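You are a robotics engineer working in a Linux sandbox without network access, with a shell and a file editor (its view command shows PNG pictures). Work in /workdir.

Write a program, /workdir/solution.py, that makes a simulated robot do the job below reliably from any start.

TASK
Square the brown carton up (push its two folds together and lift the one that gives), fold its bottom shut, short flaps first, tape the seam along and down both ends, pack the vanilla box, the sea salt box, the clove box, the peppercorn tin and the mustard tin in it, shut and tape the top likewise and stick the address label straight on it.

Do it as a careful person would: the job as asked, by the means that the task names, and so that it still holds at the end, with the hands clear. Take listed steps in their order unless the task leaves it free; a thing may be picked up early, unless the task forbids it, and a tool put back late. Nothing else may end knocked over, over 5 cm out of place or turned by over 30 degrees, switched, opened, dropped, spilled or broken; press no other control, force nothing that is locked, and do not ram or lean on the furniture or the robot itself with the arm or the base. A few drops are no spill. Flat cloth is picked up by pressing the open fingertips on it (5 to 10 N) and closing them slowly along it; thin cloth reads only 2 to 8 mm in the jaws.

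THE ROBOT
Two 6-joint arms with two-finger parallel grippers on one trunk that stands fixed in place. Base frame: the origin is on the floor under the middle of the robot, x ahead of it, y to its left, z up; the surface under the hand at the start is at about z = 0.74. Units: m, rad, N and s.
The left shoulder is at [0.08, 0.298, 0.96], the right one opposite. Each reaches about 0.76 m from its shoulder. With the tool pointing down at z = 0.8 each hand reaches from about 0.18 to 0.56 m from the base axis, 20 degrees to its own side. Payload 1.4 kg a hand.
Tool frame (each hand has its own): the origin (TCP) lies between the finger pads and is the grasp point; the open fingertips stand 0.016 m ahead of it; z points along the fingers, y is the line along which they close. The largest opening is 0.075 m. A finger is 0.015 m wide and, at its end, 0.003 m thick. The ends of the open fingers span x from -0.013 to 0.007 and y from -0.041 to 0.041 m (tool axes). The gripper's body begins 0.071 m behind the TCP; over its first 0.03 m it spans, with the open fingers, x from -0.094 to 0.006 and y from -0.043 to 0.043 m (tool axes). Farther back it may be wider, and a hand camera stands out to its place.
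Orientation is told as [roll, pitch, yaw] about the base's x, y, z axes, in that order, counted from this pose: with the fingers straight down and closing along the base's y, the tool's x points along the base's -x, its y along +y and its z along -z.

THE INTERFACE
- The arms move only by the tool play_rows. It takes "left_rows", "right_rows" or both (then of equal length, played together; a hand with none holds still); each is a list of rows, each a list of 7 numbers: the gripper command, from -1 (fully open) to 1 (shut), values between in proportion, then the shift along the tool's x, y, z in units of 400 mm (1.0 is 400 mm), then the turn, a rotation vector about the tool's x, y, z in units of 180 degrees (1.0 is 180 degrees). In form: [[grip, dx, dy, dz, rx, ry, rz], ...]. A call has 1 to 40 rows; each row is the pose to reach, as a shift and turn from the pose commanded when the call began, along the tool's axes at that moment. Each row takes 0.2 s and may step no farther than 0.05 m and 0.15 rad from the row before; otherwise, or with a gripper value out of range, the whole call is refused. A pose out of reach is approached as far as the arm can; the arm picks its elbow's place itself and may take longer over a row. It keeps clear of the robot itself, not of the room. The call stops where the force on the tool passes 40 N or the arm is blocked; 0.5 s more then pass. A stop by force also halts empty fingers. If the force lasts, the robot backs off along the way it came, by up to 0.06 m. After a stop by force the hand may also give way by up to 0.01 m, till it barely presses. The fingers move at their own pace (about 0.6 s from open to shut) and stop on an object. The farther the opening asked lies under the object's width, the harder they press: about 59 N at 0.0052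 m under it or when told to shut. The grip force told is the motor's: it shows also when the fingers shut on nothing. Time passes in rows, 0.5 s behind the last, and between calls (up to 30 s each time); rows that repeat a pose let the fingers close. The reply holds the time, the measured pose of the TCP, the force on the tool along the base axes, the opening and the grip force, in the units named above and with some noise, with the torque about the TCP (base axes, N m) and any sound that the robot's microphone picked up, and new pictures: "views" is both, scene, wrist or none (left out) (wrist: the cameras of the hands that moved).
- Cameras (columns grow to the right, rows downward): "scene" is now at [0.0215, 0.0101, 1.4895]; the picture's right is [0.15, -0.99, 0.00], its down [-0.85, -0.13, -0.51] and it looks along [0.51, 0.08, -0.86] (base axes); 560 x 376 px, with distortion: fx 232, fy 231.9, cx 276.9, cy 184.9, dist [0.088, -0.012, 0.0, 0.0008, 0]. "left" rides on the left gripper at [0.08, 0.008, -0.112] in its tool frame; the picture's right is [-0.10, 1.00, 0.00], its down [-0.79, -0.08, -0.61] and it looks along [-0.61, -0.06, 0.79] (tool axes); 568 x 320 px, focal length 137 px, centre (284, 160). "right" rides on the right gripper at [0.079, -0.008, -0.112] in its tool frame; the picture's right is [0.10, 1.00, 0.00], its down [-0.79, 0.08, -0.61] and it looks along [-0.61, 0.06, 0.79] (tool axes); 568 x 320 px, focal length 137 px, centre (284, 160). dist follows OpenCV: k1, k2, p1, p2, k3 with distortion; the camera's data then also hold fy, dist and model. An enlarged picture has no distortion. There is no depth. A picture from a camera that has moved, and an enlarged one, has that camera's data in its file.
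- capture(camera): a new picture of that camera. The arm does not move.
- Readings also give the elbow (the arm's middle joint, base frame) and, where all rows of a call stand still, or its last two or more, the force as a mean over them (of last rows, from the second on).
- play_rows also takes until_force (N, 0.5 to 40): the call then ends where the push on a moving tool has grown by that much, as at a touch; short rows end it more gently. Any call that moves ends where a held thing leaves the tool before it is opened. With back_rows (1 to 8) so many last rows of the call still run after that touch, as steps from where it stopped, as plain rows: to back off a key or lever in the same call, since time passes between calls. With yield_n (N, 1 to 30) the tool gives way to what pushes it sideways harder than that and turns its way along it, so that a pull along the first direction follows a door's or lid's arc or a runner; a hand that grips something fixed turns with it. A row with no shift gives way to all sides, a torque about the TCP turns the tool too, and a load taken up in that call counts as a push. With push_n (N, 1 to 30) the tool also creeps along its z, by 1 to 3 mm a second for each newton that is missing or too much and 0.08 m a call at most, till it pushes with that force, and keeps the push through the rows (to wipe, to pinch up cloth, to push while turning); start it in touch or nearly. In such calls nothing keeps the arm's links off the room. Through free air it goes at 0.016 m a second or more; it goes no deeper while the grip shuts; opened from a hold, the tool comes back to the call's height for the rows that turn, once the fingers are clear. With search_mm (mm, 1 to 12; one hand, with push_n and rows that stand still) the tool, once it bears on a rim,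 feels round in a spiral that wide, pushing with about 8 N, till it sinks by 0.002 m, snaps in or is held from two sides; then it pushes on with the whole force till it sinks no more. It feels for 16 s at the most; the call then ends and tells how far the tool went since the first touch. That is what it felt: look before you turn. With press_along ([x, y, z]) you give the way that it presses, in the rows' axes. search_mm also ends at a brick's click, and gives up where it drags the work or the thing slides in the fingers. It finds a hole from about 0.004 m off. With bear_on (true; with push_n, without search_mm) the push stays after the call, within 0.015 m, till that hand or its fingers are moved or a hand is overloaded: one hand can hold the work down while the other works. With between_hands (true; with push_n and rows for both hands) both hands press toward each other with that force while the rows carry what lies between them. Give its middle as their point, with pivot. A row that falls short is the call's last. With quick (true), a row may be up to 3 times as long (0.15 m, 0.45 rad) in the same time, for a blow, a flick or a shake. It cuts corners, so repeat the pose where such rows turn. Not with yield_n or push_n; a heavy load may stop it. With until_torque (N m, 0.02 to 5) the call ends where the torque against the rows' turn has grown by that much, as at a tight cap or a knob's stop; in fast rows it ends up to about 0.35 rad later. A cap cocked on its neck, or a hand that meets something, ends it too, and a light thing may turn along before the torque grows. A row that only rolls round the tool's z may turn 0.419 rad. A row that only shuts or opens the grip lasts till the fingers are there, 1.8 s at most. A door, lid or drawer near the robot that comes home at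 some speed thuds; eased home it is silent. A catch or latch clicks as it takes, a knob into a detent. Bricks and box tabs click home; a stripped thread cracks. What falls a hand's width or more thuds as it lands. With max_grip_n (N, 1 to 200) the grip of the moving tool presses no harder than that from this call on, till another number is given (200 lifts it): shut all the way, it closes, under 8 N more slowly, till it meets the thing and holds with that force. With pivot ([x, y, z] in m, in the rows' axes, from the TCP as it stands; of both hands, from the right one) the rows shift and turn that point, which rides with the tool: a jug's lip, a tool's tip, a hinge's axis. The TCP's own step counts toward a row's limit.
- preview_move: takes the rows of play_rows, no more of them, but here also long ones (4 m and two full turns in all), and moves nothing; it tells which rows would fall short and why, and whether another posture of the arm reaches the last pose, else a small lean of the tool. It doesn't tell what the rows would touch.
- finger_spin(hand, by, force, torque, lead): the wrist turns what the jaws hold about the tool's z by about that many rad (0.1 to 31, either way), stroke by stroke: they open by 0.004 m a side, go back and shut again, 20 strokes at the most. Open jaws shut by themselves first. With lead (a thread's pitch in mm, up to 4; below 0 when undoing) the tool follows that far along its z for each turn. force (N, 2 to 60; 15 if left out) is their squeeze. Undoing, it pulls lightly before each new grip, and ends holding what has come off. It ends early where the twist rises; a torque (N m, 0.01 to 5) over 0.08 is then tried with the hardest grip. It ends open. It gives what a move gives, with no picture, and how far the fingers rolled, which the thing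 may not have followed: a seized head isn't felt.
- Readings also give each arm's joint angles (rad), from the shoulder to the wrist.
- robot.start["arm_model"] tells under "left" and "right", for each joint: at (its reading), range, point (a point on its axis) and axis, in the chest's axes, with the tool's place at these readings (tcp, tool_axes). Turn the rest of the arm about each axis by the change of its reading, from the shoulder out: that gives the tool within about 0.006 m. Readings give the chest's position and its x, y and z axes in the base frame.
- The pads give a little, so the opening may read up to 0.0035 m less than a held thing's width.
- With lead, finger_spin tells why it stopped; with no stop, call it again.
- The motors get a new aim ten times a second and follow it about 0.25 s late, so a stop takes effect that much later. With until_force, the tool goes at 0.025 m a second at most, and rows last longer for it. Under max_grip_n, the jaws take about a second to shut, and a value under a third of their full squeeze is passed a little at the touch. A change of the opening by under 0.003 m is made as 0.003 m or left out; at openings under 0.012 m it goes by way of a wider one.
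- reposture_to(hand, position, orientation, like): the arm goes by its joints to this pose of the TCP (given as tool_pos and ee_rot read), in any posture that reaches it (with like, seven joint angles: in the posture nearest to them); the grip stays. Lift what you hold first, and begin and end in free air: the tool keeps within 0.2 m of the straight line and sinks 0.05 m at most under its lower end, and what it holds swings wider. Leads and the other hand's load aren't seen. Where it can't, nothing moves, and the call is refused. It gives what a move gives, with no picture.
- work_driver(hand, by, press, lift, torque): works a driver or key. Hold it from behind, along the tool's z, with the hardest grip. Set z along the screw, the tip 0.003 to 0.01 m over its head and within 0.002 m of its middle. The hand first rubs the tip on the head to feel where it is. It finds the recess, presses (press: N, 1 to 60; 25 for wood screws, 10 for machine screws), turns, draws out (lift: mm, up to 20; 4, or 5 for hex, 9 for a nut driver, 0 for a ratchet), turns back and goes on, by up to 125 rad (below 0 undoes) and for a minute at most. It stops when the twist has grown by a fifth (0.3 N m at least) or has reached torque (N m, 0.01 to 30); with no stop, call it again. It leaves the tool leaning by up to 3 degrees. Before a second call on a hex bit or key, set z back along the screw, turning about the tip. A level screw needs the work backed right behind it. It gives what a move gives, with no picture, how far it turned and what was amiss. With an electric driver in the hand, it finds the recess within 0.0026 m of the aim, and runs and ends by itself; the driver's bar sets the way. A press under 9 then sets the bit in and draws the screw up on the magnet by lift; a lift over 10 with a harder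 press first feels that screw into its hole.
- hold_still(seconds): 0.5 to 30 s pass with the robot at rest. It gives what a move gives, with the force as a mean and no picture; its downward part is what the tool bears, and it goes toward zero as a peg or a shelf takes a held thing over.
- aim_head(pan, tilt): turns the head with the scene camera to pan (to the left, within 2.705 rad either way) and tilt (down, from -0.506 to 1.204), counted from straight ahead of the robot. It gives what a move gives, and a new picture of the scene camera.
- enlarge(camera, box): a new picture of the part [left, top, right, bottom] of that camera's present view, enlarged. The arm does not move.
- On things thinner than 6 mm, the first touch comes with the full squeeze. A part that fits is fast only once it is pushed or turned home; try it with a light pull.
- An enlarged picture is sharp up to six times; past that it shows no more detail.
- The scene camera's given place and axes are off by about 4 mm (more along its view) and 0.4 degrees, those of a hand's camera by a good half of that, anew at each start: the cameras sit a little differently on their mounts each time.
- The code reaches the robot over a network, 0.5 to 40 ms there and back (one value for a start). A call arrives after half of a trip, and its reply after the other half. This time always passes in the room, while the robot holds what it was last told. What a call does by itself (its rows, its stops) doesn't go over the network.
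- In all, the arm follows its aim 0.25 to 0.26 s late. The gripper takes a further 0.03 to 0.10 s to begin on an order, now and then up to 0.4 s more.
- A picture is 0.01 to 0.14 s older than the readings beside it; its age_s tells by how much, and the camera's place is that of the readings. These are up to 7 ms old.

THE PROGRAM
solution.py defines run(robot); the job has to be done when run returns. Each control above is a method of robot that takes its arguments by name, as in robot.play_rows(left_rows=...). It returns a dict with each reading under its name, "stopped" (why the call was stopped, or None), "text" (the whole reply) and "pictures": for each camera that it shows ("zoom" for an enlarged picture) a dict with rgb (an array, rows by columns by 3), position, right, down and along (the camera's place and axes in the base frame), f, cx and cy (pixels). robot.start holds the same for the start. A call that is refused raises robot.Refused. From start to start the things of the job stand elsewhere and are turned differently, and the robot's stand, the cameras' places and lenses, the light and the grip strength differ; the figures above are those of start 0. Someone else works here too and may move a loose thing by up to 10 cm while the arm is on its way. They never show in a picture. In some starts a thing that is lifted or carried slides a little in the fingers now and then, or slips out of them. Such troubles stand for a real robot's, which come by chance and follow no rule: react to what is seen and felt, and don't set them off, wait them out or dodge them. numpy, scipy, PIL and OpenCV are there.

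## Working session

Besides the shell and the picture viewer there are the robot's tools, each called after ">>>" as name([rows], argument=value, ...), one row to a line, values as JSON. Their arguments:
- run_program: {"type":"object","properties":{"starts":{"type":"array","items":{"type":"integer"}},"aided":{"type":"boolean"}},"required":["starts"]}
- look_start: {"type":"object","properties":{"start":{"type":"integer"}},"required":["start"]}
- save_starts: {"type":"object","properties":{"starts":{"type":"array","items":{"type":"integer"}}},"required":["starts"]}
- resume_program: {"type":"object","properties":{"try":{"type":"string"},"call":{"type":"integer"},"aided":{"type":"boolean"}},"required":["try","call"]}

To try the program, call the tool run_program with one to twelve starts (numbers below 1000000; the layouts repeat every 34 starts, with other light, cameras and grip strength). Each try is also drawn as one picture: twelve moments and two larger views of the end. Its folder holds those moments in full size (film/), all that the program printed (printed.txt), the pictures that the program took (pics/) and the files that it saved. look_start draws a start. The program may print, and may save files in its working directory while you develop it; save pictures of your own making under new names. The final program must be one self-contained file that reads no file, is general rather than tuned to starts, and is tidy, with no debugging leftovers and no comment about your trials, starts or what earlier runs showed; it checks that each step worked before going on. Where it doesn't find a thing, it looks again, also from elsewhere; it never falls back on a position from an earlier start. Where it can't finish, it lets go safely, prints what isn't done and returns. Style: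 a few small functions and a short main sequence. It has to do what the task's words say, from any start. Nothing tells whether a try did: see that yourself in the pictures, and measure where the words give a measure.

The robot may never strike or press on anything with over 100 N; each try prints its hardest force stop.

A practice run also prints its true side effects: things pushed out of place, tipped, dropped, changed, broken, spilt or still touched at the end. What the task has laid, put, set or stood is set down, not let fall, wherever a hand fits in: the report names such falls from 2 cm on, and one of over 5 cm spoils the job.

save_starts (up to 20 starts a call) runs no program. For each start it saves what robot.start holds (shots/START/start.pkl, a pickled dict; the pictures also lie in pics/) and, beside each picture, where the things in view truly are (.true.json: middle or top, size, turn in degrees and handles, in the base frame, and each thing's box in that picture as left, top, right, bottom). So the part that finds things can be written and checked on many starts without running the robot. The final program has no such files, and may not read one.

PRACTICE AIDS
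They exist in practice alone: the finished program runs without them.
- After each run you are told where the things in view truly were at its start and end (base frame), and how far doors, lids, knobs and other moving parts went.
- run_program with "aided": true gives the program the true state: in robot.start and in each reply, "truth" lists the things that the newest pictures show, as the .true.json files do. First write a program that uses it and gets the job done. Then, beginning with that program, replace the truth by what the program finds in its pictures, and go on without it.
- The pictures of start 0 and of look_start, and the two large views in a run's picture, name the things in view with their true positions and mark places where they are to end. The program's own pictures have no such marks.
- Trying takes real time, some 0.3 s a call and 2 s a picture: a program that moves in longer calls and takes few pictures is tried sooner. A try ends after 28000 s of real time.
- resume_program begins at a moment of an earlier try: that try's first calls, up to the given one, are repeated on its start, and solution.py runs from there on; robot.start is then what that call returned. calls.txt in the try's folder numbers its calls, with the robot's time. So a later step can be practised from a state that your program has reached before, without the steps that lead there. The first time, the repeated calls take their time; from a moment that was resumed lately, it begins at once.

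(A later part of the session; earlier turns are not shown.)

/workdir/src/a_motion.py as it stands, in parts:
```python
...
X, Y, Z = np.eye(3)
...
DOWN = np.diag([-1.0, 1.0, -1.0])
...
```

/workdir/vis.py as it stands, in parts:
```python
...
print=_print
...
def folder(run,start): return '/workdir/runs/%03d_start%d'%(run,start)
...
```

```bash
cd /workdir && for s in 54; do grep -A0 "^#\(5[4-9]\|6[0-2]\|7[0-6]\|8[2-6]\) " runs/055_start$s/moves.txt | sed 's/bot.*//' | cut -c1-250; done; echo; grep "^#\(14[2-9]\|15[0-4]\) " runs/055_start41/moves.txt | sed 's/bot.*//' | cut -c1-250;  grep "^#86 " runs/055_start54/replies.txt | cut -c1-900
```

```text
#54 116s 10 rows L[0.373 0.213 0.768] e[ 3 -2  1] w0 R[ 0.325 -0.299  1.028] e[-2  1  3] w75 F[0 2 3] F[-1  0  1] TRUE[0.413 0.101 0.819] y17.3 up+y tilt0 sh178.0 
#55 120s 14 rows L[0.373 0.213 0.768] e[ 3 -2  1] w0 R[ 0.484 -0.154  0.772] e[ 0  0 -2] w9 F[0 0 1] F[-3  0  1] TRUE[0.413 0.101 0.819] y17.3 up+y tilt0 sh178.0 
#56 121s 2 rows L[0.369 0.214 0.766] e[-1  0 -1] w0 R[ 0.484 -0.153  0.775] e[0 1 0] w9 F[ 0 -1  0] F[-4 -1  1] TRUE[0.413 0.101 0.819] y17.3 up+y tilt0 sh178.0 
#57 122s 3 rows L[0.364 0.215 0.74 ] e[-7  0 -2] w0 R[ 0.484 -0.153  0.749] e[ 0  0 -1] w9 F[-1  2  6] F[0 0 1] TRUE[0.413 0.101 0.819] y17.3 up+y tilt0 sh178.0 
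#58 123s 3 rows L[0.367 0.197 0.742] e[-3 -4  2] w0 R[ 0.474 -0.14   0.748] e[-3  2 -1] w9 F[-1  3  4] F[ 2 -2  0] TRUE[0.413 0.102 0.819] y17.1 up+y tilt0 sh178.0 
#59 124s 2 rows L[0.367 0.196 0.742] e[-3 -6  2] w0 R[ 0.472 -0.138  0.749] e[-4  5  2] w8 F[-4  7  5] F[ 0 -6  0] TRUE[0.413 0.102 0.819] y17.0 up+y tilt0 sh178.0 
#60 127s 13 rows L[0.367 0.196 0.742] e[-3 -5  2] w0 R[ 0.472 -0.133  0.801] e[-1 -3 -1] w9 F[-2  5  5] F[ 2 -6 -2] TRUE[0.411 0.109 0.828] y17.1 up+y tilt6 sh171.0 
#61 130s 10 rows L[0.368 0.199 0.74 ] e[-3 -3  0] w0 R[ 0.474 -0.119  0.843] e[ 10 -17  -3] w8 F[-2  4  5] F[ 5 -8  1] TRUE[0.409 0.122 0.84 ] y18.1 up+y tilt13 sh171.2 
#62 133s 12 rows L[0.368 0.199 0.74 ] e[-3 -3  0] w0 R[ 0.474 -0.139  0.752] e[-2  3  3] w9 F[-3  4  5] F[ 0 -1  1] TRUE[0.413 0.103 0.819] y17.2 up+y tilt0 sh175.9 
--
#70 148s 2 rows L[0.369 0.216 0.766] e[-2  0 -1] w0 R[ 0.486 -0.152  0.776] e[2 1 2] w9 F[0 0 2] F[ 1  1 -1] TRUE[0.413 0.103 0.819] y17.1 up+y tilt0 sh178.0 
#71 149s 3 rows L[0.365 0.216 0.74 ] e[-5  0 -2] w0 R[ 0.482 -0.153  0.748] e[-2 -1 -2] w9 F[-1  0  4] F[ 0 -1  3] TRUE[0.413 0.103 0.819] y17.1 up+y tilt0 sh178.0 
#72 150s 3 rows L[0.367 0.199 0.74 ] e[-3 -4  0] w0 R[ 0.473 -0.139  0.748] e[-4  2  0] w9 F[-2  2  3] F[ 7 -3 -1] TRUE[0.413 0.103 0.819] y17.1 up+y tilt0 sh178.0 
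#73 151s 2 rows L[0.368 0.198 0.741] e[-3 -5  1] w0 R[ 0.471 -0.137  0.749] e[-5  4  4] w8 F[-3  6  1] F[ 5 -7 -2] TRUE[0.413 0.103 0.819] y17.1 up+y tilt0 sh178.0 
#74 155s 16 rows L[0.368 0.199 0.741] e[-2 -4  1] w0 R[ 0.469 -0.132  0.798] e[-3 -3 -3] w9 F[-1  3  4] F[ 3 -6 -1] TRUE[0.412 0.108 0.826] y16.9 up+y tilt4 sh167.9 
#75 157s 10 rows L[0.368 0.199 0.74 ] e[-2 -4  0] w0 R[ 0.475 -0.118  0.843] e[ 11 -17  -2] w8 F[-2  3  3] F[ 1 -8  1] TRUE[0.411 0.121 0.838] y18.6 up+y tilt11 sh168.5 
#76 160s 12 rows L[0.368 0.199 0.74 ] e[-2 -4  0] w0 R[ 0.473 -0.14   0.753] e[-4  1  5] w9 F[0 1 2] F[ 2 -2  1] TRUE[0.414 0.103 0.819] y17.1 up+y tilt0 sh175.9 
--
#82 170s 10 rows L[0.374 0.218 0.768] e[2 2 1] w0 R[ 0.323 -0.301  1.026] e[-3  0  1] w9 F[0 0 2] F[1 0 2] TRUE[0.413 0.103 0.819] y16.7 up+y tilt0 sh178.0 
#83 174s 14 rows L[0.373 0.218 0.768] e[2 2 1] w0 R[ 0.481 -0.155  0.775] e[-1 -2  1] w9 F[0 1 2] F[-5  0  1] TRUE[0.413 0.103 0.819] y16.7 up+y tilt0 sh178.0 
#84 175s 2 rows L[0.371 0.217 0.767] e[-1  0  0] w0 R[ 0.481 -0.153  0.775] e[-1  0  1] w9 F[1 1 1] F[-2  0  0] TRUE[0.413 0.103 0.819] y16.7 up+y tilt0 sh178.0 
#85 176s 3 rows L[0.365 0.215 0.74 ] e[-7 -1 -2] w0 R[ 0.479 -0.153  0.747] e[-3  0 -2] w9 F[-3  1  7] F[-1  0  1] TRUE[0.413 0.103 0.819] y16.7 up+y tilt0 sh178.0 

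#142 272s 10 rows L[0.342 0.103 0.766] e[ 0  0 -1] w0 R[ 0.328 -0.297  1.028] e[1 3 2] w10 F[0 0 0] F[ 1 -1  2] TRUE[ 0.363 -0.014  0.819] y10.5 up+y tilt0 sh176.6 
#143 275s 12 rows L[0.341 0.103 0.766] e[-1  0 -1] w0 R[ 0.417 -0.276  0.777] e[2 0 1] w10 F[0 0 1] F[-4  2  2] TRUE[ 0.363 -0.014  0.819] y10.5 up+y tilt0 sh176.6 
#144 276s 2 rows L[0.341 0.103 0.766] e[ 0  0 -1] w0 R[ 0.415 -0.276  0.775] e[ 0  0 -1] w10 F[-2  0  1] F[0 0 0] TRUE[ 0.363 -0.014  0.819] y10.5 up+y tilt0 sh176.6 
#145 277s 3 rows L[0.336 0.106 0.737] e[-6  3 -5] w0 R[ 0.414 -0.277  0.748] e[-1 -1 -4] w10 F[0 1 2] F[1 0 1] TRUE[ 0.363 -0.014  0.819] y10.5 up+y tilt0 sh176.6 
#146 278s 3 rows L[0.341 0.087 0.739] e[ 0 -2  2] w0 R[ 0.407 -0.261  0.748] e[-1  3  1] w10 F[0 4 2] F[ 3 -4  0] TRUE[ 0.362 -0.009  0.819] y10.0 up+y tilt0 sh176.8 
#147 279s 2 rows L[0.341 0.086 0.74 ] e[ 1 -3  3] w0 R[ 0.406 -0.259  0.748] e[-2  5  5] w9 F[-4  7  3] F[  2 -10   2] TRUE[ 0.362 -0.009  0.819] y10.1 up+y tilt0 sh176.9 
#148 284s 19 rows L[0.341 0.086 0.739] e[ 1 -3  2] w0 R[ 0.405 -0.252  0.795] e[-1  0 -4] w10 F[-2  5  2] F[ 3 -7 -2] TRUE[ 0.363 -0.009  0.82 ] y10.2 up+y tilt1 sh161.1 
#149 287s 10 rows L[0.342 0.088 0.738] e[ 2 -1  1] w0 R[ 0.403 -0.225  0.839] e[ 3 -2 -4] w10 F[-2  4  5] F[ 3 -5  1] TRUE[ 0.363 -0.008  0.819] y10.5 up+y tilt0 sh140.7 
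#150 292s 24 rows L[0.342 0.089 0.737] e[2 0 0] w0 R[ 0.38  -0.103  0.895] e[1 9 7] w10 F[1 3 4] F[ 4 -2  3] TRUE[ 0.364 -0.011  0.82 ] y10.3 up+y tilt1 sh85.6 
#151 293s 4 rows L[0.328 0.119 0.772] e[3 2 0] w0 R[ 0.38  -0.103  0.895] e[1 9 7] w10 F[ 1  0 -1] F[ 3 -1  2] TRUE[ 0.363 -0.01   0.819] y10.3 up+y tilt0 sh86.3 
#152 296s 10 rows L[0.32  0.314 1.041] e[0 4 1] w0 R[ 0.379 -0.103  0.895] e[1 9 7] w10 F[2 0 0] F[ 4 -2  2] TRUE[ 0.363 -0.01   0.819] y10.3 up+y tilt0 sh86.2 
#153 299s 11 rows L[0.32  0.314 1.042] e[0 4 2] w0 R[ 0.352 -0.002  0.853] e[-8  9  7] w10 F[1 0 0] F[ 0 -3  4] TRUE[ 0.364 -0.004  0.819] y10.6 up+y tilt0 sh45.0 
#86 play_rows clock: 176.9 | left_tool_pos: [0.3658, 0.2248, 0.7629] | left_ee_rot: [-0.635, -0.283, 0.449] | left_wrist_force: [-0.1, 1.1, 1.6] | left_torque: [-0.01, 0.0, 0.0] | left_width: 0.0 | left_finger_force: 33.9 | left_joint angles: [-0.058, 0.435, 0.0, 2.536, -0.34, 1.089, 0.424] | left_elbow: [0.1909, 0.3081, 1.1998] | right_tool_pos: [0.4902, -0.1675, 0.762] | right_ee_rot: [0.695, -0.241, 0.103] | right_wrist_force: [-3.0, 0.0, -0.2] | right_torque: [0.0, 0.01, 0.01] | right_width: 0.009 | right_finger_force: 0.1 | right_joint angles: [0.061, 0.942, 0.0, 1.487, 0.506, 0.867, -0.052] | right_elbow: [0.2929, -0.2859, 1.1151] | left joints allow a turn about the tool's z of: [2.618, -1.571] | right joints allow a turn about the tool's z of: [2.094, -2.094] | chest position: [0.0001, -0.0001, 0.9598] | chest axes: [[1.0, 0.0, 0.0], [0.0, 1.0, 0.0], [0.0, 0.0, 1.0]] | head pan, 
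```

```bash
cd /workdir; grep -h "STOP" runs/055_*/log.txt | cut -c1-120; for s in 35 36 41 42 46 54; do n=$(grep "STOP" runs/055_start$s/log.txt | sed 's/^ *#\([0-9]*\).*/\1/'); for k in $n; do echo "== $s $k"; grep "^#$((k-1)) " runs/055_start$s/moves.txt | sed 's/bot.*//'; grep "^#$k " runs/055_start$s/replies.txt | tr '|' '\n' | grep -i "joint angles\|wrist_force\|stopped\|backed\|gave" | tr '\n' ' ' | cut -c1-520; echo; done; done; ls runs/055_start54
```

```text
    #141 258s STOP stopped in row 3 (right hand): the force on the tool passed its limit at 40 N (the readings are from 
    #156 281s STOP stopped in row 2 (right hand): the force on the tool passed its limit at 40 N (the readings are from 
  #129 242s STOP stopped in row 3 (right hand): the force on the tool passed its limit at 40 N (the readings are from af
  #86 177s STOP stopped in row 3 (left hand): the force on the tool passed its limit at 40 N (the readings are from afte
== 35 141
#140 256s 3 rows L[0.381 0.172 0.739] e[-20  -6  -9] w0 R[ 0.41  -0.01   0.753] e[2 2 5] w0 F[-2 -3  4] F[ 0 -2  7] TRUE[0.271 0.067 0.822] y13.2 up+y tilt2 sh178.0 
 left_wrist_force: [0.6, 1.0, 1.8]   left_joint angles: [0.063, 0.497, 0.0, 2.464, -0.365, 0.817, -0.756]   right_wrist_force: [0.2, -1.7, 1.2]   right_joint angles: [0.574, 0.675, 0.0, 2.147, -0.515, 1.21, -0.222]   stopped in row 3 (right hand): the force on the tool passed its limit at 40 N (the readings are from after the stop); the commanded pose is now the measured one 

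== 35 156
#155 280s 3 rows L[0.433 0.211 0.754] e[3 5 6] w0 R[ 0.419 -0.004  0.741] e[-22 -20  -7] w0 F[0 1 0] F[ -9 -13  23] TRUE[0.259 0.07  0.819] y16.0 up+y tilt0 sh178.0 
 left_wrist_force: [1.2, 1.3, -0.1]   left_joint angles: [-0.009, 0.492, 0.0, 2.386, -0.34, 0.834, -0.834]   right_wrist_force: [0.2, 1.1, 0.6]   right_joint angles: [0.571, 0.682, 0.0, 2.075, -0.37, 1.201, -0.202]   stopped in row 2 (right hand): the force on the tool passed its limit at 40 N (the readings are from after the stop); the commanded pose is now the measured one 

== 46 129
#128 241s 3 rows L[0.355 0.146 0.738] e[-4  1 -4] w0 R[ 0.428 -0.236  0.752] e[3 0 2] w10 F[-2  0  3] F[-1  0  5] TRUE[0.376 0.026 0.819] y10.2 up+y tilt0 sh178.0 
 left_wrist_force: [0.0, -0.4, -1.1]   left_joint angles: [0.222, 0.522, 0.0, 2.423, -0.237, 1.134, 0.569]   right_wrist_force: [-0.5, 0.0, 0.2]   right_joint angles: [-0.115, 0.784, 0.0, 1.826, 0.436, 0.86, -0.164]   stopped in row 3 (right hand): the force on the tool passed its limit at 40 N (the readings are from after the stop); the commanded pose is now the measured one 

== 54 86
#85 176s 3 rows L[0.365 0.215 0.74 ] e[-7 -1 -2] w0 R[ 0.479 -0.153  0.747] e[-3  0 -2] w9 F[-3  1  7] F[-1  0  1] TRUE[0.413 0.103 0.819] y16.7 up+y tilt0 sh178.0 
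 left_wrist_force: [-0.1, 1.1, 1.6]   left_joint angles: [-0.058, 0.435, 0.0, 2.536, -0.34, 1.089, 0.424]   right_wrist_force: [-3.0, 0.0, -0.2]   right_joint angles: [0.061, 0.942, 0.0, 1.487, 0.506, 0.867, -0.052]   stopped in row 3 (left hand): the force on the tool passed its limit at 40 N (the readings are from after the stop); the commanded pose is now the measured one 

calls.txt
cartons.pkl
film
film.png
fixed.pkl
log.txt
moves.txt
pics
printed.txt
replies.txt
solution.py
states.pkl
views.pkl
```

```bash
cd /workdir && for s in 42 35; do echo == $s; grep "carton \[\|slide\|Stopped\|Trying" runs/055_start$s/log.txt | grep -v "end slide" | sed 's/high.*met/met/; s/up+y.*//' | head -42 | cut -c1-140; done
```

```text
== 42
  #45 100s Trying again: the hand did not get the sea salt box
  #94 190s carton [ 0.43   0.085 -5.797] sh177.0 met0.95  TRUE[0.432 0.085 0.819] y-5.5 
   #95 190s carton [ 0.43   0.085 -5.765] sh177.2 met0.95  TRUE[0.432 0.085 0.819] y-5.5 
   #95 190s slide .
   #108 212s carton [ 0.436  0.154 -5.555] sh177.4 met0.26  TRUE[0.432 0.086 0.819] y-5.3 
   #112 216s carton [ 0.43   0.085 -5.691] sh177.1 met0.96  
   #112 216s slide .
   #126 240s carton [ 0.437  0.16  -5.544] sh177.4 met0.23  TRUE[0.432 0.086 0.819] y-5.3 
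   #130 245s carton [ 0.43   0.085 -5.694] sh177.1 met0.96  
   #130 245s slide .
   #144 268s carton [ 0.436  0.153 -4.471] sh177.3 met0.29  TRUE[0.433 0.088 0.819] y-4.3 
   #148 273s carton [ 0.431  0.088 -4.588] sh177.1 met0.97  
   #148 273s slide .
   #162 297s carton [ 0.436  0.16  -4.423] sh177.3 met0.27  TRUE[0.433 0.089 0.819] y-4.2 
   #166 302s carton [ 0.431  0.088 -4.58 ] sh177.1 met0.96  
   #166 302s slide .
   #180 326s carton [ 0.436  0.151 -4.208] sh177.3 met0.30  TRUE[0.434 0.089 0.819] y-3.9 
   #184 330s carton [ 0.432  0.089 -4.297] sh177.1 met0.96  
   #184 330s slide .
   #198 353s carton [ 0.437  0.161 -3.647] sh177.4 met0.28  TRUE[0.434 0.09  0.819] y-3.5 
   #202 358s carton [ 0.432  0.09  -3.803] sh177.1 met0.96  
   #202 358s slide .
   #216 381s carton [ 0.437  0.156 -3.735] sh177.3 met0.29  TRUE[0.434 0.09  0.819] y-3.5 
   #220 386s carton [ 0.433  0.09  -3.856] sh177.1 met0.96  
   #220 386s slide .
   #231 403s FAILED lay_out the flat carton does not slide into place
  #231 403s FAILED square_up the flat carton does not slide into place
 #231 403s Trying again: the flat carton does not slide into place
  #235 410s carton [ 0.432  0.09  -3.904] sh176.9 met0.95  TRUE[0.434 0.09  0.819] y-3.5 
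   #236 410s carton [ 0.433  0.09  -3.83 ] sh177.3 met0.95  TRUE[0.434 0.09  0.819] y-3.5 
   #236 410s slide .
   #249 432s carton [ 0.432  0.09  -3.905] sh176.9 met0.96  TRUE[0.434 0.09  0.819] y-3.5 
   #249 432s slide .
   #262 453s carton [ 0.436  0.149 -3.645] sh177.1 met0.31  TRUE[0.435 0.091 0.819] y-3.3 
   #266 458s carton [ 0.433  0.09  -3.698] sh177.1 met0.96  
   #266 458s slide .
   #280 481s carton [ 0.433  0.09  -3.624] sh176.9 met0.95  TRUE[0.435 0.091 0.819] y-3.2 
   #280 481s slide .
   #293 503s carton [ 0.433  0.09  -3.614] sh176.8 met0.95  TRUE[0.435 0.091 0.819] y-3.1 
   #293 503s slide .
   #306 525s carton [ 0.434  0.092 -3.031] sh176.9 met0.96  TRUE[0.435 0.093 0.819] y-2.6 
   #306 525s slide .
== 35
  #81 159s carton [ 0.275  0.075 10.422] sh176.9 met0.99  TRUE[0.28  0.075 0.819] y10.6 
   #82 159s carton [ 0.276  0.075 10.54 ] sh177.5 met0.99  TRUE[0.28  0.075 0.819] y10.6 
   #82 159s slide .
   #95 182s carton [ 0.38  0.18 19.96] sh177.5 met0.00  TRUE[0.276 0.073 0.819] y11.5 
   #99 186s carton [ 0.272  0.074 11.243] sh177.4 met0.99  
   #99 186s slide .
   #112 210s carton [ 0.382  0.175 21.254] sh177.4 met0.00  TRUE[0.273 0.072 0.819] y12.1 
   #116 214s carton [ 0.269  0.072 11.879] sh177.3 met0.99  
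   #116 214s slide .
   #129 238s carton [ 0.379  0.182 19.805] sh177.3 met0.00  TRUE[0.271 0.072 0.819] y12.2 
   #133 242s carton [ 0.267  0.072 11.983] sh177.3 met0.98  
   #133 242s slide .
    #141 258s FAILED slide stopped in row 3 (right hand): the force on the tool passed its limit at 40 N (the readings are from after the st
 #141 258s Trying again: stopped in row 3 (right hand): the force on the tool passed its limit at 40 N (the readings are from after the stop
  #146 264s carton [ 0.259  0.071 13.273] sh177.2 met0.99  TRUE[0.264 0.07  0.819] y13.6 
   #147 264s carton [ 0.26   0.07  13.398] sh177.7 met0.99  TRUE[0.264 0.07  0.819] y13.6 
   #147 264s slide .
    #156 281s FAILED slide stopped in row 2 (right hand): the force on the tool passed its limit at 40 N (the readings are from after the st
 #156 281s Trying again: stopped in row 2 (right hand): the force on the tool passed its limit at 40 N (the readings are from after the stop
  #161 288s carton [ 0.254  0.07  15.804] sh177.3 met0.98  TRUE[0.259 0.07  0.819] y16.0 
   #162 288s carton [ 0.255  0.07  15.87 ] sh177.7 met0.98  TRUE[0.259 0.07  0.819] y16.0 
   #162 288s slide .
   #175 311s carton [ 0.382  0.176 20.692] sh177.7 met0.00  TRUE[0.254 0.068 0.819] y19.1 
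   #179 316s carton [ 0.25   0.068 18.982] sh177.5 met0.98  
   #179 316s slide .
   #192 340s carton [ 0.381  0.176 20.625] sh177.5 met0.00  TRUE[0.251 0.066 0.819] y21.8 
   #196 345s carton [ 0.246  0.067 21.547] sh177.2 met0.98  
   #196 345s slide .
   #209 369s carton [ 0.382  0.175 20.805] sh177.2 met0.00  TRUE[0.247 0.064 0.819] y24.4 
   #213 373s carton [ 0.242  0.065 23.974] sh176.8 met0.98  
   #213 373s slide .
   #226 397s carton [ 0.386  0.171 23.226] sh176.8 met0.00  TRUE[0.243 0.062 0.819] y26.0 
   #230 402s carton [ 0.238  0.062 25.547] sh176.5 met0.98  
   #230 402s slide .
   #243 426s carton [ 0.399  0.147 27.668] sh176.8 met0.11  TRUE[0.24  0.06  0.819] y27.8 
   #247 431s carton [ 0.235  0.061 27.236] sh176.2 met0.97  
   #247 431s slide .
   #260 455s carton [ 0.392  0.145 28.181] sh176.7 met0.12  TRUE[0.238 0.059 0.819] y28.2 
   #264 459s carton [ 0.233  0.06  27.677] sh176.0 met0.97  
   #264 459s slide .
   #277 483s carton [ 0.39   0.148 28.889] sh176.5 met0.12  TRUE[0.238 0.059 0.819] y29.3 
   #281 488s carton [ 0.232  0.06  28.649] sh175.9 met0.98  
```

```bash
cd /workdir && awk '/^#(8[0-9]|9[0-9]|10[0-9]) /' runs/055_start35/moves.txt | sed 's/bot.*//; s/up+y//' | cut -c1-200 | head -30
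```

```text
#80 159s 8 rows L[0.321 0.306 1.044] e[ 1 -4  4] w62 R[ 0.318 -0.309  1.042] e[-2  1  2] w75 F[ 0  1 -1] F[0 0 0] TRUE[0.28  0.075 0.819] y10.6  tilt0 sh178.0 
#83 163s 12 rows L[0.324 0.092 0.787] e[-3 -2 -1] w0 R[ 0.326 -0.307  1.028] e[-2  1  2] w75 F[0 0 4] F[ 0 -1  1] TRUE[0.28  0.075 0.819] y10.7  tilt0 sh178.0 
#84 166s 14 rows L[0.324 0.091 0.787] e[-3 -2 -1] w0 R[ 0.311 -0.096  0.788] e[0 0 0] w0 F[ 0 -1  1] F[-1 -1  3] TRUE[0.28  0.075 0.819] y10.7  tilt0 sh178.0 
#85 167s 2 rows L[0.328 0.095 0.788] e[1 1 0] w0 R[ 0.31  -0.095  0.787] e[-2  1 -1] w0 F[-1  0 -1] F[ 1 -1  1] TRUE[0.28  0.075 0.819] y10.7  tilt0 sh178.0 
#86 169s 7 rows L[0.331 0.094 0.749] e[4 0 1] w0 R[ 0.318 -0.09   0.756] e[7 6 8] w0 F[ 0 -1  6] F[-1 -1  9] TRUE[0.28  0.075 0.819] y10.9  tilt0 sh178.0 
#87 170s 3 rows L[0.356 0.122 0.748] e[4 0 0] w0 R[ 0.351 -0.062  0.755] e[6 6 7] w0 F[-1  0  8] F[-1 -2  8] TRUE[0.28  0.075 0.819] y10.9  tilt0 sh178.0 
#88 171s 3 rows L[0.378 0.15  0.747] e[ 0  0 -1] w0 R[ 0.381 -0.036  0.754] e[4 3 6] w0 F[-2 -1  8] F[-1 -1  8] TRUE[0.28  0.075 0.819] y10.9  tilt0 sh178.0 
#89 172s 3 rows L[0.388 0.176 0.738] e[-15  -3 -10] w0 R[ 0.41  -0.007  0.753] e[0 4 5] w0 F[-2 -4  4] F[ 0 -2  9] TRUE[0.278 0.073 0.819] y11.9  tilt0 sh178.0 
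#90 174s 3 rows L[0.402 0.196 0.738] e[-26 -10 -10] w0 R[0.427 0.002 0.741] e[-17 -15  -7] w0 F[-8 -4  9] F[-8 -8 18] TRUE[0.276 0.073 0.819] y11.6  tilt0 sh178.0 
#91 174s 2 rows L[0.413 0.204 0.739] e[-15  -2  -9] w0 R[0.428 0.002 0.742] e[-16 -15  -6] w0 F[-7 -3  5] F[ -9 -10  16] TRUE[0.276 0.073 0.819] y11.6  tilt0 sh178.0 
#92 176s 7 rows L[0.415 0.206 0.798] e[ 2  2 -1] w0 R[0.428 0.001 0.798] e[ 0 -1 -4] w0 F[ 0  1 -2] F[ 0  0 -3] TRUE[0.276 0.073 0.819] y11.6  tilt0 sh178.0 
#93 179s 8 rows L[0.323 0.311 1.042] e[3 1 2] w0 R[0.428 0.001 0.798] e[ 1 -1 -4] w0 F[ 0  1 -2] F[ 0  0 -2] TRUE[0.276 0.073 0.819] y11.6  tilt0 sh178.0 
#94 182s 13 rows L[0.323 0.312 1.042] e[3 2 2] w0 R[ 0.321 -0.313  1.041] e[ 1 -3  1] w0 F[ 1  0 -1] F[0 1 1] TRUE[0.276 0.073 0.819] y11.5  tilt0 sh178.0 
#96 184s 8 rows L[0.252 0.452 1.103] e[2 2 3] w0 R[ 0.321 -0.312  1.04 ] e[ 1 -2  0] w0 F[ 1 -1 -3] F[2 0 1] TRUE[0.276 0.073 0.819] y11.6  tilt0 sh178.0 
#97 186s 8 rows L[0.252 0.452 1.104] e[2 2 4] w0 R[ 0.251 -0.451  1.1  ] e[ 1 -1  0] w0 F[ 1 -1 -2] F[-1  0 -4] 
#100 191s 14 rows L[0.328 0.093 0.788] e[4 1 0] w0 R[ 0.258 -0.455  1.086] e[ 0 -1  0] w0 F[0 0 3] F[ 0  0 -2] TRUE[0.276 0.073 0.819] y11.6  tilt0 sh178.0 
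#101 194s 14 rows L[0.327 0.093 0.788] e[4 0 0] w0 R[ 0.309 -0.097  0.787] e[ 0  0 -1] w0 F[0 0 2] F[0 0 3] TRUE[0.276 0.073 0.819] y11.6  tilt0 sh178.0 
#102 195s 2 rows L[0.321 0.093 0.786] e[-2  1 -2] w0 R[ 0.307 -0.097  0.787] e[-2  0 -1] w0 F[ 2  0 -1] F[-1 -1  0] TRUE[0.276 0.073 0.819] y11.6  tilt0 sh178.0 
#103 197s 7 rows L[0.322 0.09  0.75 ] e[-2 -2  2] w0 R[ 0.316 -0.09   0.756] e[7 7 8] w0 F[1 1 6] F[ 1 -1 10] TRUE[0.276 0.073 0.819] y11.7  tilt0 sh178.0 
#104 198s 3 rows L[0.35  0.121 0.748] e[ 0 -1  0] w0 R[ 0.347 -0.062  0.755] e[5 7 7] w0 F[-3  0  8] F[ 0 -1  9] TRUE[0.276 0.073 0.819] y11.8  tilt0 sh178.0 
#105 199s 3 rows L[0.374 0.151 0.747] e[-2  1 -1] w0 R[ 0.381 -0.037  0.754] e[5 4 6] w0 F[-2  0  7] F[-2 -1 10] TRUE[0.276 0.073 0.819] y11.8  tilt0 sh178.0 
#106 200s 3 rows L[0.385 0.177 0.739] e[-17  -2  -9] w0 R[ 0.411 -0.009  0.753] e[2 3 5] w0 F[-2 -3  4] F[-2 -2 10] TRUE[0.275 0.07  0.821] y12.3  tilt1 sh178.0 
#107 202s 3 rows L[0.404 0.197 0.739] e[-25 -10  -9] w0 R[ 0.425 -0.002  0.741] e[-17 -19  -7] w0 F[-8 -3  6] F[-10 -10  21] TRUE[0.273 0.072 0.819] y12.2  tilt0 sh178.0 
#108 202s 2 rows L[0.448 0.225 0.747] e[20 18 -1] w0 R[ 0.426 -0.001  0.742] e[-17 -19  -6] w0 F[-2  0  1] F[-11 -13  20] TRUE[0.273 0.072 0.819] y12.2  tilt0 sh178.0 
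#109 204s 7 rows L[0.447 0.225 0.804] e[-1  1 -3] w0 R[ 0.425 -0.004  0.8  ] e[-1 -2 -3] w0 F[ 0  0 -2] F[-1  0 -2] TRUE[0.273 0.072 0.819] y12.2  tilt0 sh178.0 
```

```bash
cd /workdir && ls old/dev_old; grep -n -i "drag" -A16 runs/050_start*/solution.py | head -40 | cut -d- -f3- | cut -c1-220; for s in 41 46 36 54; do echo == $s; grep "carton \[\| slide \." runs/055_start$s/log.txt | sed 's/high.*met/met/; s/up+y.*//' | head -12 | cut -c1-140; done
```

```text
dev.py
dry.py
e10.py
e11.py
e12.py
e13.py
e14.py
e15.py
e16.py
e17.py
e5.py
e6.py
e7.py
e8.py
e9.py
m.sh
x_flap.py
x_gun.py
x_label.py
x_pack.py
x_spin.py
x_sq.py
x_tape.py
x_top.py
x_turn.py
== 41
  #73 152s carton [ 0.39  -0.087 73.466] sh177.4 met0.93  TRUE[ 0.392 -0.087  0.819] y73.1 
   #74 152s carton [ 0.39  -0.087 73.465] sh177.6 met0.95  TRUE[ 0.392 -0.087  0.819] y73.1 
   #74 152s slide .
   #87 174s carton [ 0.355 -0.05  46.961] sh177.2 met0.96  TRUE[ 0.358 -0.05   0.819] y46.7 
   #87 174s slide .
   #100 195s carton [ 0.36  -0.028 16.869] sh177.4 met0.96  TRUE[ 0.362 -0.028  0.819] y16.7 
   #100 195s slide .
   #113 216s carton [ 0.364 -0.023 11.253] sh177.4 met0.96  TRUE[ 0.367 -0.022  0.819] y10.9 
  #126 242s carton [ 0.362 -0.019 10.712] sh177.3 met0.96  TRUE[ 0.365 -0.018  0.819] y10.4 
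   #127 242s carton [ 0.362 -0.019 10.727] sh177.5 met0.96  TRUE[ 0.365 -0.018  0.819] y10.4 
  #140 269s carton [ 0.36  -0.014 10.875] sh175.9 met0.95  TRUE[ 0.362 -0.014  0.819] y10.6 
   #141 269s carton [ 0.36  -0.014 10.909] sh176.4 met0.95  TRUE[ 0.362 -0.014  0.819] y10.6 
== 46
  #82 161s carton [ 0.418 -0.032 -8.568] sh177.0 met0.95  TRUE[ 0.418 -0.033  0.819] y-8.1 
   #83 161s carton [ 0.418 -0.032 -8.533] sh177.2 met0.94  TRUE[ 0.418 -0.033  0.819] y-8.1 
   #83 161s slide .
   #96 180s carton [ 0.381 -0.005 11.9  ] sh176.9 met0.95  TRUE[ 0.382 -0.007  0.819] y12.4 
  #109 206s carton [ 0.379  0.001 11.926] sh176.7 met0.94  TRUE[ 0.38  -0.001  0.819] y12.4 
   #110 206s carton [ 0.379  0.001 11.984] sh177.0 met0.94  TRUE[ 0.38  -0.001  0.819] y12.4 
  #123 233s carton [0.375 0.027 9.632] sh176.6 met0.93  TRUE[0.376 0.026 0.819] y10.2 
   #124 233s carton [0.376 0.027 9.72 ] sh177.0 met0.93  TRUE[0.376 0.026 0.819] y10.2 
  #133 248s carton [0.375 0.029 9.827] sh176.6 met0.93  TRUE[0.375 0.027 0.819] y10.5 
   #134 248s carton [0.375 0.029 9.902] sh177.0 met0.92  TRUE[0.375 0.027 0.819] y10.5 
== 36
  #62 131s carton [0.459 0.047 4.065] sh177.2 met0.95  TRUE[0.46  0.045 0.819] y4.5 
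   #63 131s carton [0.459 0.047 4.091] sh177.3 met0.95  TRUE[0.46  0.045 0.819] y4.5 
  #76 157s carton [0.459 0.047 3.985] sh177.2 met0.95  TRUE[0.46  0.045 0.819] y4.5 
   #77 157s carton [0.46  0.047 4.016] sh177.4 met0.95  TRUE[0.46  0.045 0.819] y4.5 
  #94 225s carton [0.462 0.059 4.333] sh87.6 met0.92  TRUE[0.463 0.058 0.819] y4.6 
  #95 225s carton [0.462 0.059 4.363] sh87.7 met0.93  TRUE[0.463 0.058 0.819] y4.6 
  #104 250s carton [0.458 0.021 2.26 ] sh100.0 met0.75  TRUE[0.459 0.02  0.819] y2.6 
  #113 279s carton [0.42  0.021 6.883] sh91.0 met0.40  TRUE[0.466 0.047 0.819] y7.3 
  #117 284s carton [0.42  0.02  6.753] sh90.9 met0.49  
   #120 290s carton [0.42  0.02  6.768] sh91.0 met0.48  TRUE[0.466 0.047 0.819] y7.3 
   #129 307s carton [0.451 0.004 0.31 ] sh90.5 met0.50  TRUE[0.499 0.035 0.819] y0.7 
   #142 392s carton [ 0.449  0.018 -3.746] sh89.3 met0.44  TRUE[0.504 0.08  0.819] y-3.3 
== 54
  #52 113s carton [ 0.401  0.101 17.189] sh176.9 met0.85  TRUE[0.413 0.101 0.819] y17.3 
   #53 113s carton [ 0.401  0.101 17.225] sh177.2 met0.86  TRUE[0.413 0.101 0.819] y17.3 
  #66 140s carton [ 0.401  0.103 17.07 ] sh176.9 met0.86  TRUE[0.413 0.103 0.819] y17.0 
   #67 140s carton [ 0.401  0.102 17.12 ] sh177.2 met0.86  TRUE[0.413 0.103 0.819] y17.0 
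  #80 167s carton [ 0.401  0.102 16.594] sh176.9 met0.86  TRUE[0.413 0.103 0.819] y16.6 
   #81 167s carton [ 0.401  0.102 16.632] sh177.2 met0.86  TRUE[0.413 0.103 0.819] y16.6 
  #90 184s carton [ 0.401  0.102 16.59 ] sh176.9 met0.86  TRUE[0.413 0.103 0.819] y16.6 
   #91 184s carton [ 0.401  0.102 16.628] sh177.1 met0.86  TRUE[0.413 0.103 0.819] y16.6 
```

```bash
cd /workdir && d=$(ls -d runs/050* | head -1); grep -n "def run" -A60 $d/solution.py | tail -45 | cut -c1-260; awk '/^#(7[5-9]|8[0-4]) /' runs/055_start41/moves.txt | sed 's/bot.*//; s/up+y//' | cut -c1-200;  awk '/^#(9[6-9]|10[0-5]) /' runs/055_start42/moves.txt | sed 's/bot.*//; s/up+y//' | cut -c1-200
```

```text
849:def run(robot):
850-    b = begin(robot); L, R = b.hands; t = b.robot.truth['brown carton inside']; F = rz(t['yaw'] + 90)
851-    C = V(*t['top'][:2], .745) + F @ V(.045, -.075, 0); corners = C + grid((-.126, .126), (-.18, .18), [0]) @ F.T
852-    P = [block(V(.7, 0, .72), np.eye(3), (1.2, 2, .22)), block(V(.86, 0, .9), np.eye(3), (.4, .7, .4))]
853-    rng = np.random.default_rng(1); log = []
854-    def park(h): h.tip = np.zeros(3); travel(b, h, V(.25, .45*h.sign, 1.1), att(30*h.sign, 45, 0), P, OPEN)
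855-    def keep(tag, r): log.append((tag, {k: r[k] for k in ('pictures', 'truth') if k in r}, [h.q.copy() for h in b.hands])); return r
856-    for h in (R, L): park(h)
857-    s = keep('scene', b.robot.aim_head(pan=0, tilt=1.0))['pictures']['scene']
858-    for tag, pts in (('items', grid((.2, .76), (-.15, .6), [.76])), ('tools', grid((.25, .85), (-.68, -.1), [.76])), ('carton', C + 1.25*(corners - C))):
859-        keep(tag, b.robot.enlarge(camera='scene', box=region(s, pts)))
860-    for h in b.hands if FULL else ():
861-        n = 40000; q = LOW + .1 + rng.random((n, 6))*(HIGH - LOW - .2); q[:, 0] = -h.sign*rng.uniform(-.4, 1.1, n); q[:, 1] = rng.uniform(-.6, 1.2, n)
862-        p, A = forward(h.base, q)[:2]; cp = p + A @ CAM[h.side][0]; cR = A @ CAM[h.side][1]
863-        v = (corners[None] - cp[:, None]) @ cR; u = 137*v[..., :2]/v[..., 2:]
864-        ok = (v[..., 2] > .05).all(1) & (np.abs(u[..., 0]) < 260).all(1) & (np.abs(u[..., 1]) < 145).all(1) & (u[..., 1] < 40).all(1) & (np.linalg.norm(cp - C, axis=1) < .42) & (cp[:, 2] > .92) & (A[:, 2, 2] < -.4)
865-        q = q[ok][np.argsort(np.linalg.norm((cp[ok] - C)*V(1, 1, .5), axis=1))[:150]]; q = q[clearance(h, q, OPEN, P) > .03]
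866-        pick = [q[0]]
867-        for k in range(5): pick.append(q[np.linalg.norm(q[:, None] - np.array(pick)[None], axis=-1).min(1).argmax()])
868-        for x in sorted(pick, key=lambda q: q[5]):
869-            try: travel(b, h, *h.pose(x), P, speed=.3)
870-            except Failed as e: print(e); continue
871-            keep(h.side, b.robot.capture(camera=h.side))
872-        park(h)
873-    if FULL:
874-        psi = t['yaw'] + 90; psi1 = psi - np.clip(psi, -30, 30); C1 = C + V(0, .03, 0); force = FORCE
875-        place = lambda h, t, z=.007: C + t*(C1 - C) + rz(psi + t*(psi1 - psi)) @ rz(-psi/2 - psi1/2) @ V(-.03*(C[0] > .42), .095*h.sign, z); A = {}
876-        for h in b.hands:
877-            h.tip = V(0, 0, .016); Rs, g = attitudes(-h.sign*np.arange(0, 91, 15), range(10, 51, 10), [0]); pts = np.array([place(h, t) for t in (0, 1)])
878-            sc = rate(h, pts[None] - (Rs @ h.tip)[:, None], Rs[:, None], 0, [block(C + .3*Z - .1*h.sign*Y + .015*Y, np.eye(3), (1, .23, .6))], .03)[0] - g[:, 1]/100; A[h] = Rs[sc.argmax()]
879-        def at(h, t, z=.007, f=0, **k): return way(place(h, t, z), A[h], push=-f*Z, **k)
880-        for h in b.hands: h.tip = V(0, 0, .016); w = at(h, 0, .05); travel(b, h, w['p'], w['R'], [table_box()], 0)
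881-        b.settle(L, R); b.move({h: [at(h, 0), at(h, 0, f=force, rows=3)] for h in b.hands}, .06); p0 = [h.pose()[0] for h in b.hands]
882-        b.move({h: [at(h, t, f=force) for t in np.linspace(0, 1, 5)[1:]] for h in b.hands}, .06); p1 = [h.pose()[0] for h in b.hands]
883-        b.move({h: [at(h, 1), at(h, 1, .05)] for h in b.hands}, .06)
884-        for h in b.hands: park(h)
885-        keep('after', b.robot.enlarge(camera='scene', box=region(s, C + 1.25*(corners - C)))); t = b.robot.truth['brown carton inside']; C2 = V(*t['top'][:2], .745) + rz(t['yaw'] + 90) @ V(.045, -.075, 0)
886-        ang = lambda p: np.degrees(np.arctan2(-(p[0] - p[1])[0], (p[0] - p[1])[1]))
887-        print('want %.0f hands %.0f got %.0f' % (psi1 - psi, ang(p1) - ang(p0), t['yaw'] + 90 - psi), ((sum(p1) - sum(p0))*500).round(0)[:2], ((C2 - C)*1e3).round(0)[:2], wall(b))
888-    pickle.dump((b.robot.start, log), open('data.pkl', 'wb'))
889-FULL, FORCE = True, 5
#75 156s 15 rows L[ 0.432 -0.019  0.79 ] e[-3 -2  2] w0 R[ 0.327 -0.306  1.029] e[-1  2  3] w75 F[-3  2  1] F[1 1 0] TRUE[ 0.392 -0.087  0.819] y73.2  tilt0 sh178.0 
#76 159s 10 rows L[ 0.432 -0.019  0.79 ] e[-3 -2  2] w0 R[ 0.472 -0.205  0.789] e[-1 -1  1] w0 F[-2  1  1] F[-2 -1  3] TRUE[ 0.392 -0.087  0.819] y73.2  tilt0 sh178.0 
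#77 160s 2 rows L[ 0.436 -0.017  0.789] e[1 0 1] w0 R[ 0.471 -0.202  0.787] e[-2  2 -1] w0 F[-2  2  0] F[-3  0  1] TRUE[ 0.392 -0.087  0.819] y73.2  tilt0 sh178.0 
#78 162s 7 rows L[ 0.435 -0.016  0.747] e[ 0  1 -1] w0 R[ 0.472 -0.202  0.75 ] e[0 2 2] w0 F[1 0 6] F[-2  0 10] TRUE[ 0.392 -0.087  0.819] y73.2  tilt0 sh178.0 
#79 162s 1 rows L[ 0.434 -0.015  0.748] e[ 5 -6  0] w0 R[ 0.472 -0.2    0.751] e[11 -4  3] w0 F[ 4 -5  2] F[ 5 -2  4] TRUE[ 0.392 -0.087  0.819] y73.2  tilt0 sh178.0 
#80 163s 1 rows L[ 0.427 -0.     0.747] e[ 2 -1 -1] w0 R[ 0.456 -0.188  0.75 ] e[ 8 -1  2] w0 F[ 2 -4  4] F[ 4 -2  5] TRUE[ 0.383 -0.072  0.819] y70.7  tilt0 sh178.0 
#81 164s 3 rows L[0.424 0.009 0.747] e[-1  3 -1] w0 R[ 0.417 -0.18   0.75 ] e[7 3 2] w0 F[ 1 -2  6] F[6 0 4] TRUE[ 0.37  -0.056  0.819] y61.8  tilt0 sh178.0 
#82 166s 4 rows L[ 0.428 -0.003  0.746] e[-8  5 -2] w0 R[ 0.362 -0.18   0.75 ] e[3 3 2] w0 F[-3  4 11] F[ 5 -1  6] TRUE[ 0.358 -0.05   0.819] y46.7  tilt0 sh178.0 
#83 166s 1 rows L[ 0.428 -0.003  0.747] e[-7  6 -1] w0 R[ 0.362 -0.181  0.75 ] e[2 2 2] w0 F[-3  2 10] F[ 4 -1  6] TRUE[ 0.358 -0.05   0.819] y46.7  tilt0 sh178.0 
#84 168s 7 rows L[ 0.429 -0.003  0.806] e[ 1  0 -1] w0 R[ 0.362 -0.18   0.809] e[ 0  1 -1] w0 F[ 1  0 -2] F[ 2 -1 -3] TRUE[ 0.358 -0.05   0.819] y46.6  tilt0 sh178.0 
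#96 194s 12 rows L[0.437 0.097 0.788] e[-2 -7  0] w0 R[ 0.326 -0.309  1.027] e[-2 -1  1] w75 F[-2  1  3] F[ 1 -1  1] TRUE[0.432 0.085 0.819] y-5.4  tilt0 sh178.0 
#97 197s 12 rows L[0.437 0.097 0.787] e[-3 -7 -1] w0 R[ 0.397 -0.082  0.787] e[ 0  0 -1] w0 F[-1  0  2] F[1 0 0] TRUE[0.432 0.085 0.819] y-5.4  tilt0 sh178.0 
#98 198s 2 rows L[0.438 0.107 0.784] e[-1  3 -4] w0 R[ 0.397 -0.081  0.788] e[0 1 0] w0 F[-1  0 -1] F[0 0 2] TRUE[0.432 0.085 0.819] y-5.4  tilt0 sh178.0 
#99 200s 7 rows L[0.441 0.111 0.747] e[ 2  7 -1] w0 R[ 0.396 -0.082  0.748] e[-1  0  0] w0 F[0 0 8] F[-1  0  4] TRUE[0.432 0.085 0.819] y-5.4  tilt0 sh178.0 
#100 201s 2 rows L[0.436 0.13  0.747] e[ 1  5 -1] w0 R[ 0.412 -0.065  0.747] e[-1 -1 -1] w0 F[2 0 3] F[-1 -1  6] TRUE[0.432 0.085 0.819] y-5.4  tilt0 sh178.0 
#101 202s 2 rows L[0.429 0.147 0.747] e[-1  2 -1] w0 R[ 0.431 -0.045  0.748] e[1 0 0] w0 F[1 0 2] F[-2 -2  6] TRUE[0.432 0.086 0.819] y-5.3  tilt0 sh178.0 
#102 202s 2 rows L[0.422 0.166 0.746] e[-3  2 -2] w0 R[ 0.446 -0.024  0.747] e[-1  1 -1] w0 F[ 2 -1  2] F[-1 -2  6] TRUE[0.432 0.086 0.819] y-5.3  tilt0 sh178.0 
#103 203s 2 rows L[0.42  0.183 0.746] e[-1  1 -2] w0 R[ 0.464 -0.005  0.748] e[ 1 -1  0] w0 F[ 2 -2  2] F[-1 -2  7] TRUE[0.432 0.086 0.819] y-5.3  tilt0 sh178.0 
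#104 204s 1 rows L[0.418 0.183 0.746] e[-3  2 -2] w0 R[ 0.464 -0.005  0.747] e[ 1 -1 -1] w0 F[0 0 3] F[-1 -1  6] TRUE[0.432 0.086 0.819] y-5.3  tilt0 sh178.0 
#105 206s 7 rows L[0.42  0.186 0.806] e[2 3 0] w0 R[ 0.462 -0.006  0.804] e[-1 -1 -3] w0 F[ 0  0 -2] F[ 0 -1 -2] TRUE[0.432 0.086 0.819] y-5.3  tilt0 sh178.0 
```

```bash
cd /workdir && cat > t1.py <<'E'
from vis import *
import re
def rd(f,n):
    for l in open(f+'/replies.txt'):
        if l.startswith('#%d '%n): return {k:np.array(eval(v)) for k,v in re.findall(r'(\w+_(?:ee_rot|tool_pos|wrist_force)): (\[[^\]]*\])',l)}
for s,ns in ((41,(80,93,106)),(46,(89,)),(42,(101,118)),(35,(88,))):
    for n in ns:
        r=rd(folder(55,s),n); out=[]
        for h in ('left','right'):
            R=Rotation.from_euler('xyz',r[h+'_ee_rot']).as_matrix()@DOWN
            out+=[h,'down in tool',(-Z@R).round(2),'F',r[h+'_wrist_force'],'z',r[h+'_tool_pos'][2]]
        print(s,n,*out)
E
python t1.py; cat runs/050*/printed.txt | grep want; awk '/^#(8[6-9]|9[0-2]) /' runs/055_start46/moves.txt | sed 's/bot.*//; s/up+y//' | cut -c1-200
```

```text
41 80 left down in tool [0.66 0.02 0.75] F [ 2.2 -3.5  4. ] z 0.7695 right down in tool [0.68 0.07 0.73] F [ 4.3 -1.7  4.7] z 0.7747
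41 93 left down in tool [0.5  0.01 0.87] F [-2.6  2.   6. ] z 0.77 right down in tool [0.69 0.05 0.72] F [3.5 2.4 2.6] z 0.7747
41 106 left down in tool [0.51 0.01 0.86] F [-1.8  1.9  6.8] z 0.7692 right down in tool [0.55 0.05 0.83] F [ 0.9 -1.6  5.3] z 0.7745
46 89 left down in tool [0.6  0.03 0.8 ] F [ 3.6 -5.2  2.8] z 0.757 right down in tool [0.66 0.02 0.75] F [-1.2 -1.6 10.5] z 0.7664
42 101 left down in tool [0.74 0.02 0.67] F [ 1.2 -0.1  2.2] z 0.7556 right down in tool [0.8  0.04 0.6 ] F [-1.8 -1.5  6.5] z 0.7725
42 118 left down in tool [0.75 0.   0.66] F [ 1.  -1.1  4. ] z 0.7556 right down in tool [0.79 0.04 0.61] F [-0.9 -1.1  7.1] z 0.7722
35 88 left down in tool [ 0.79 -0.02  0.61] F [-2.3 -0.6  7.7] z 0.7685 right down in tool [ 0.8  -0.05  0.6 ] F [-0.9 -0.8  8.4] z 0.7698
want -11 hands -9 got -10 [ 4. 12.] [ 4. 15.] None
want -5 hands -3 got -3 [ 1. 25.] [-1. 21.] None
want -14 hands -10 got -10 [ 5. 20.] [ 2. 18.] None
want -30 hands -15 got -6 [10. 28.] [23. 27.] None
want -30 hands -21 got -20 [ 6. 38.] [ 5. 28.] None
want 6 hands 6 got 7 [-1. 17.] [-1. 20.] None
want 22 hands 10 got 10 [-3.  6.] [-3. 15.] None
want 30 hands 28 got 25 [ 3. 25.] [ 2. 24.] None
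want 26 hands 22 got 21 [-3. 27.] [ 2. 26.] None
want -5 hands -1 got -5 [ 6. 21.] [ 7. 23.] None
want 2 hands 1 got 1 [ 3. 17.] [ 2. 17.] None
want 30 hands 26 got 23 [-4. 26.] [ 5. 29.] None
#86 168s 2 rows L[ 0.454 -0.017  0.79 ] e[2 0 2] w0 R[ 0.421 -0.204  0.787] e[ 0  0 -1] w0 F[-2  1  1] F[0 1 0] TRUE[ 0.419 -0.033  0.819] y-8.2  tilt0 sh178.0 
#87 170s 7 rows L[ 0.453 -0.016  0.749] e[1 1 1] w0 R[ 0.421 -0.204  0.753] e[0 1 5] w0 F[0 1 9] F[-4 -2 16] TRUE[ 0.418 -0.035  0.821] y-8.1  tilt1 sh178.0 
#88 171s 1 rows L[ 0.447 -0.011  0.75 ] e[ 5 -5  2] w0 R[ 0.427 -0.2    0.752] e[ 2 -5  4] w0 F[ 2 -3  4] F[-5 -5 14] TRUE[ 0.413 -0.033  0.822] y-4.1  tilt2 sh178.0 
#89 172s 1 rows L[0.428 0.002 0.747] e[-2 -3 -1] w0 R[ 0.438 -0.188  0.755] e[ 8 -3  7] w0 F[ 4 -5  3] F[-1 -2 10] TRUE[ 0.398 -0.023  0.819] y4.4  tilt0 sh178.0 
#90 172s 1 rows L[0.417 0.011 0.746] e[-2 -5 -2] w0 R[ 0.442 -0.178  0.755] e[ 8 -4  7] w0 F[ 1 -4  2] F[-3 -5 12] TRUE[ 0.389 -0.018  0.819] y8.9  tilt0 sh178.0 
#91 173s 1 rows L[0.407 0.024 0.746] e[ 0 -1 -2] w0 R[ 0.443 -0.163  0.754] e[ 5 -1  6] w0 F[ 3 -5  2] F[ 0 -6 12] TRUE[ 0.382 -0.008  0.819] y12.4  tilt0 sh178.0 
#92 174s 1 rows L[0.407 0.024 0.745] e[ 0 -1 -3] w0 R[ 0.443 -0.163  0.754] e[5 0 6] w0 F[ 1 -4  4] F[ 0 -5 12] TRUE[ 0.381 -0.007  0.819] y12.4  tilt0 sh178.0 
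```

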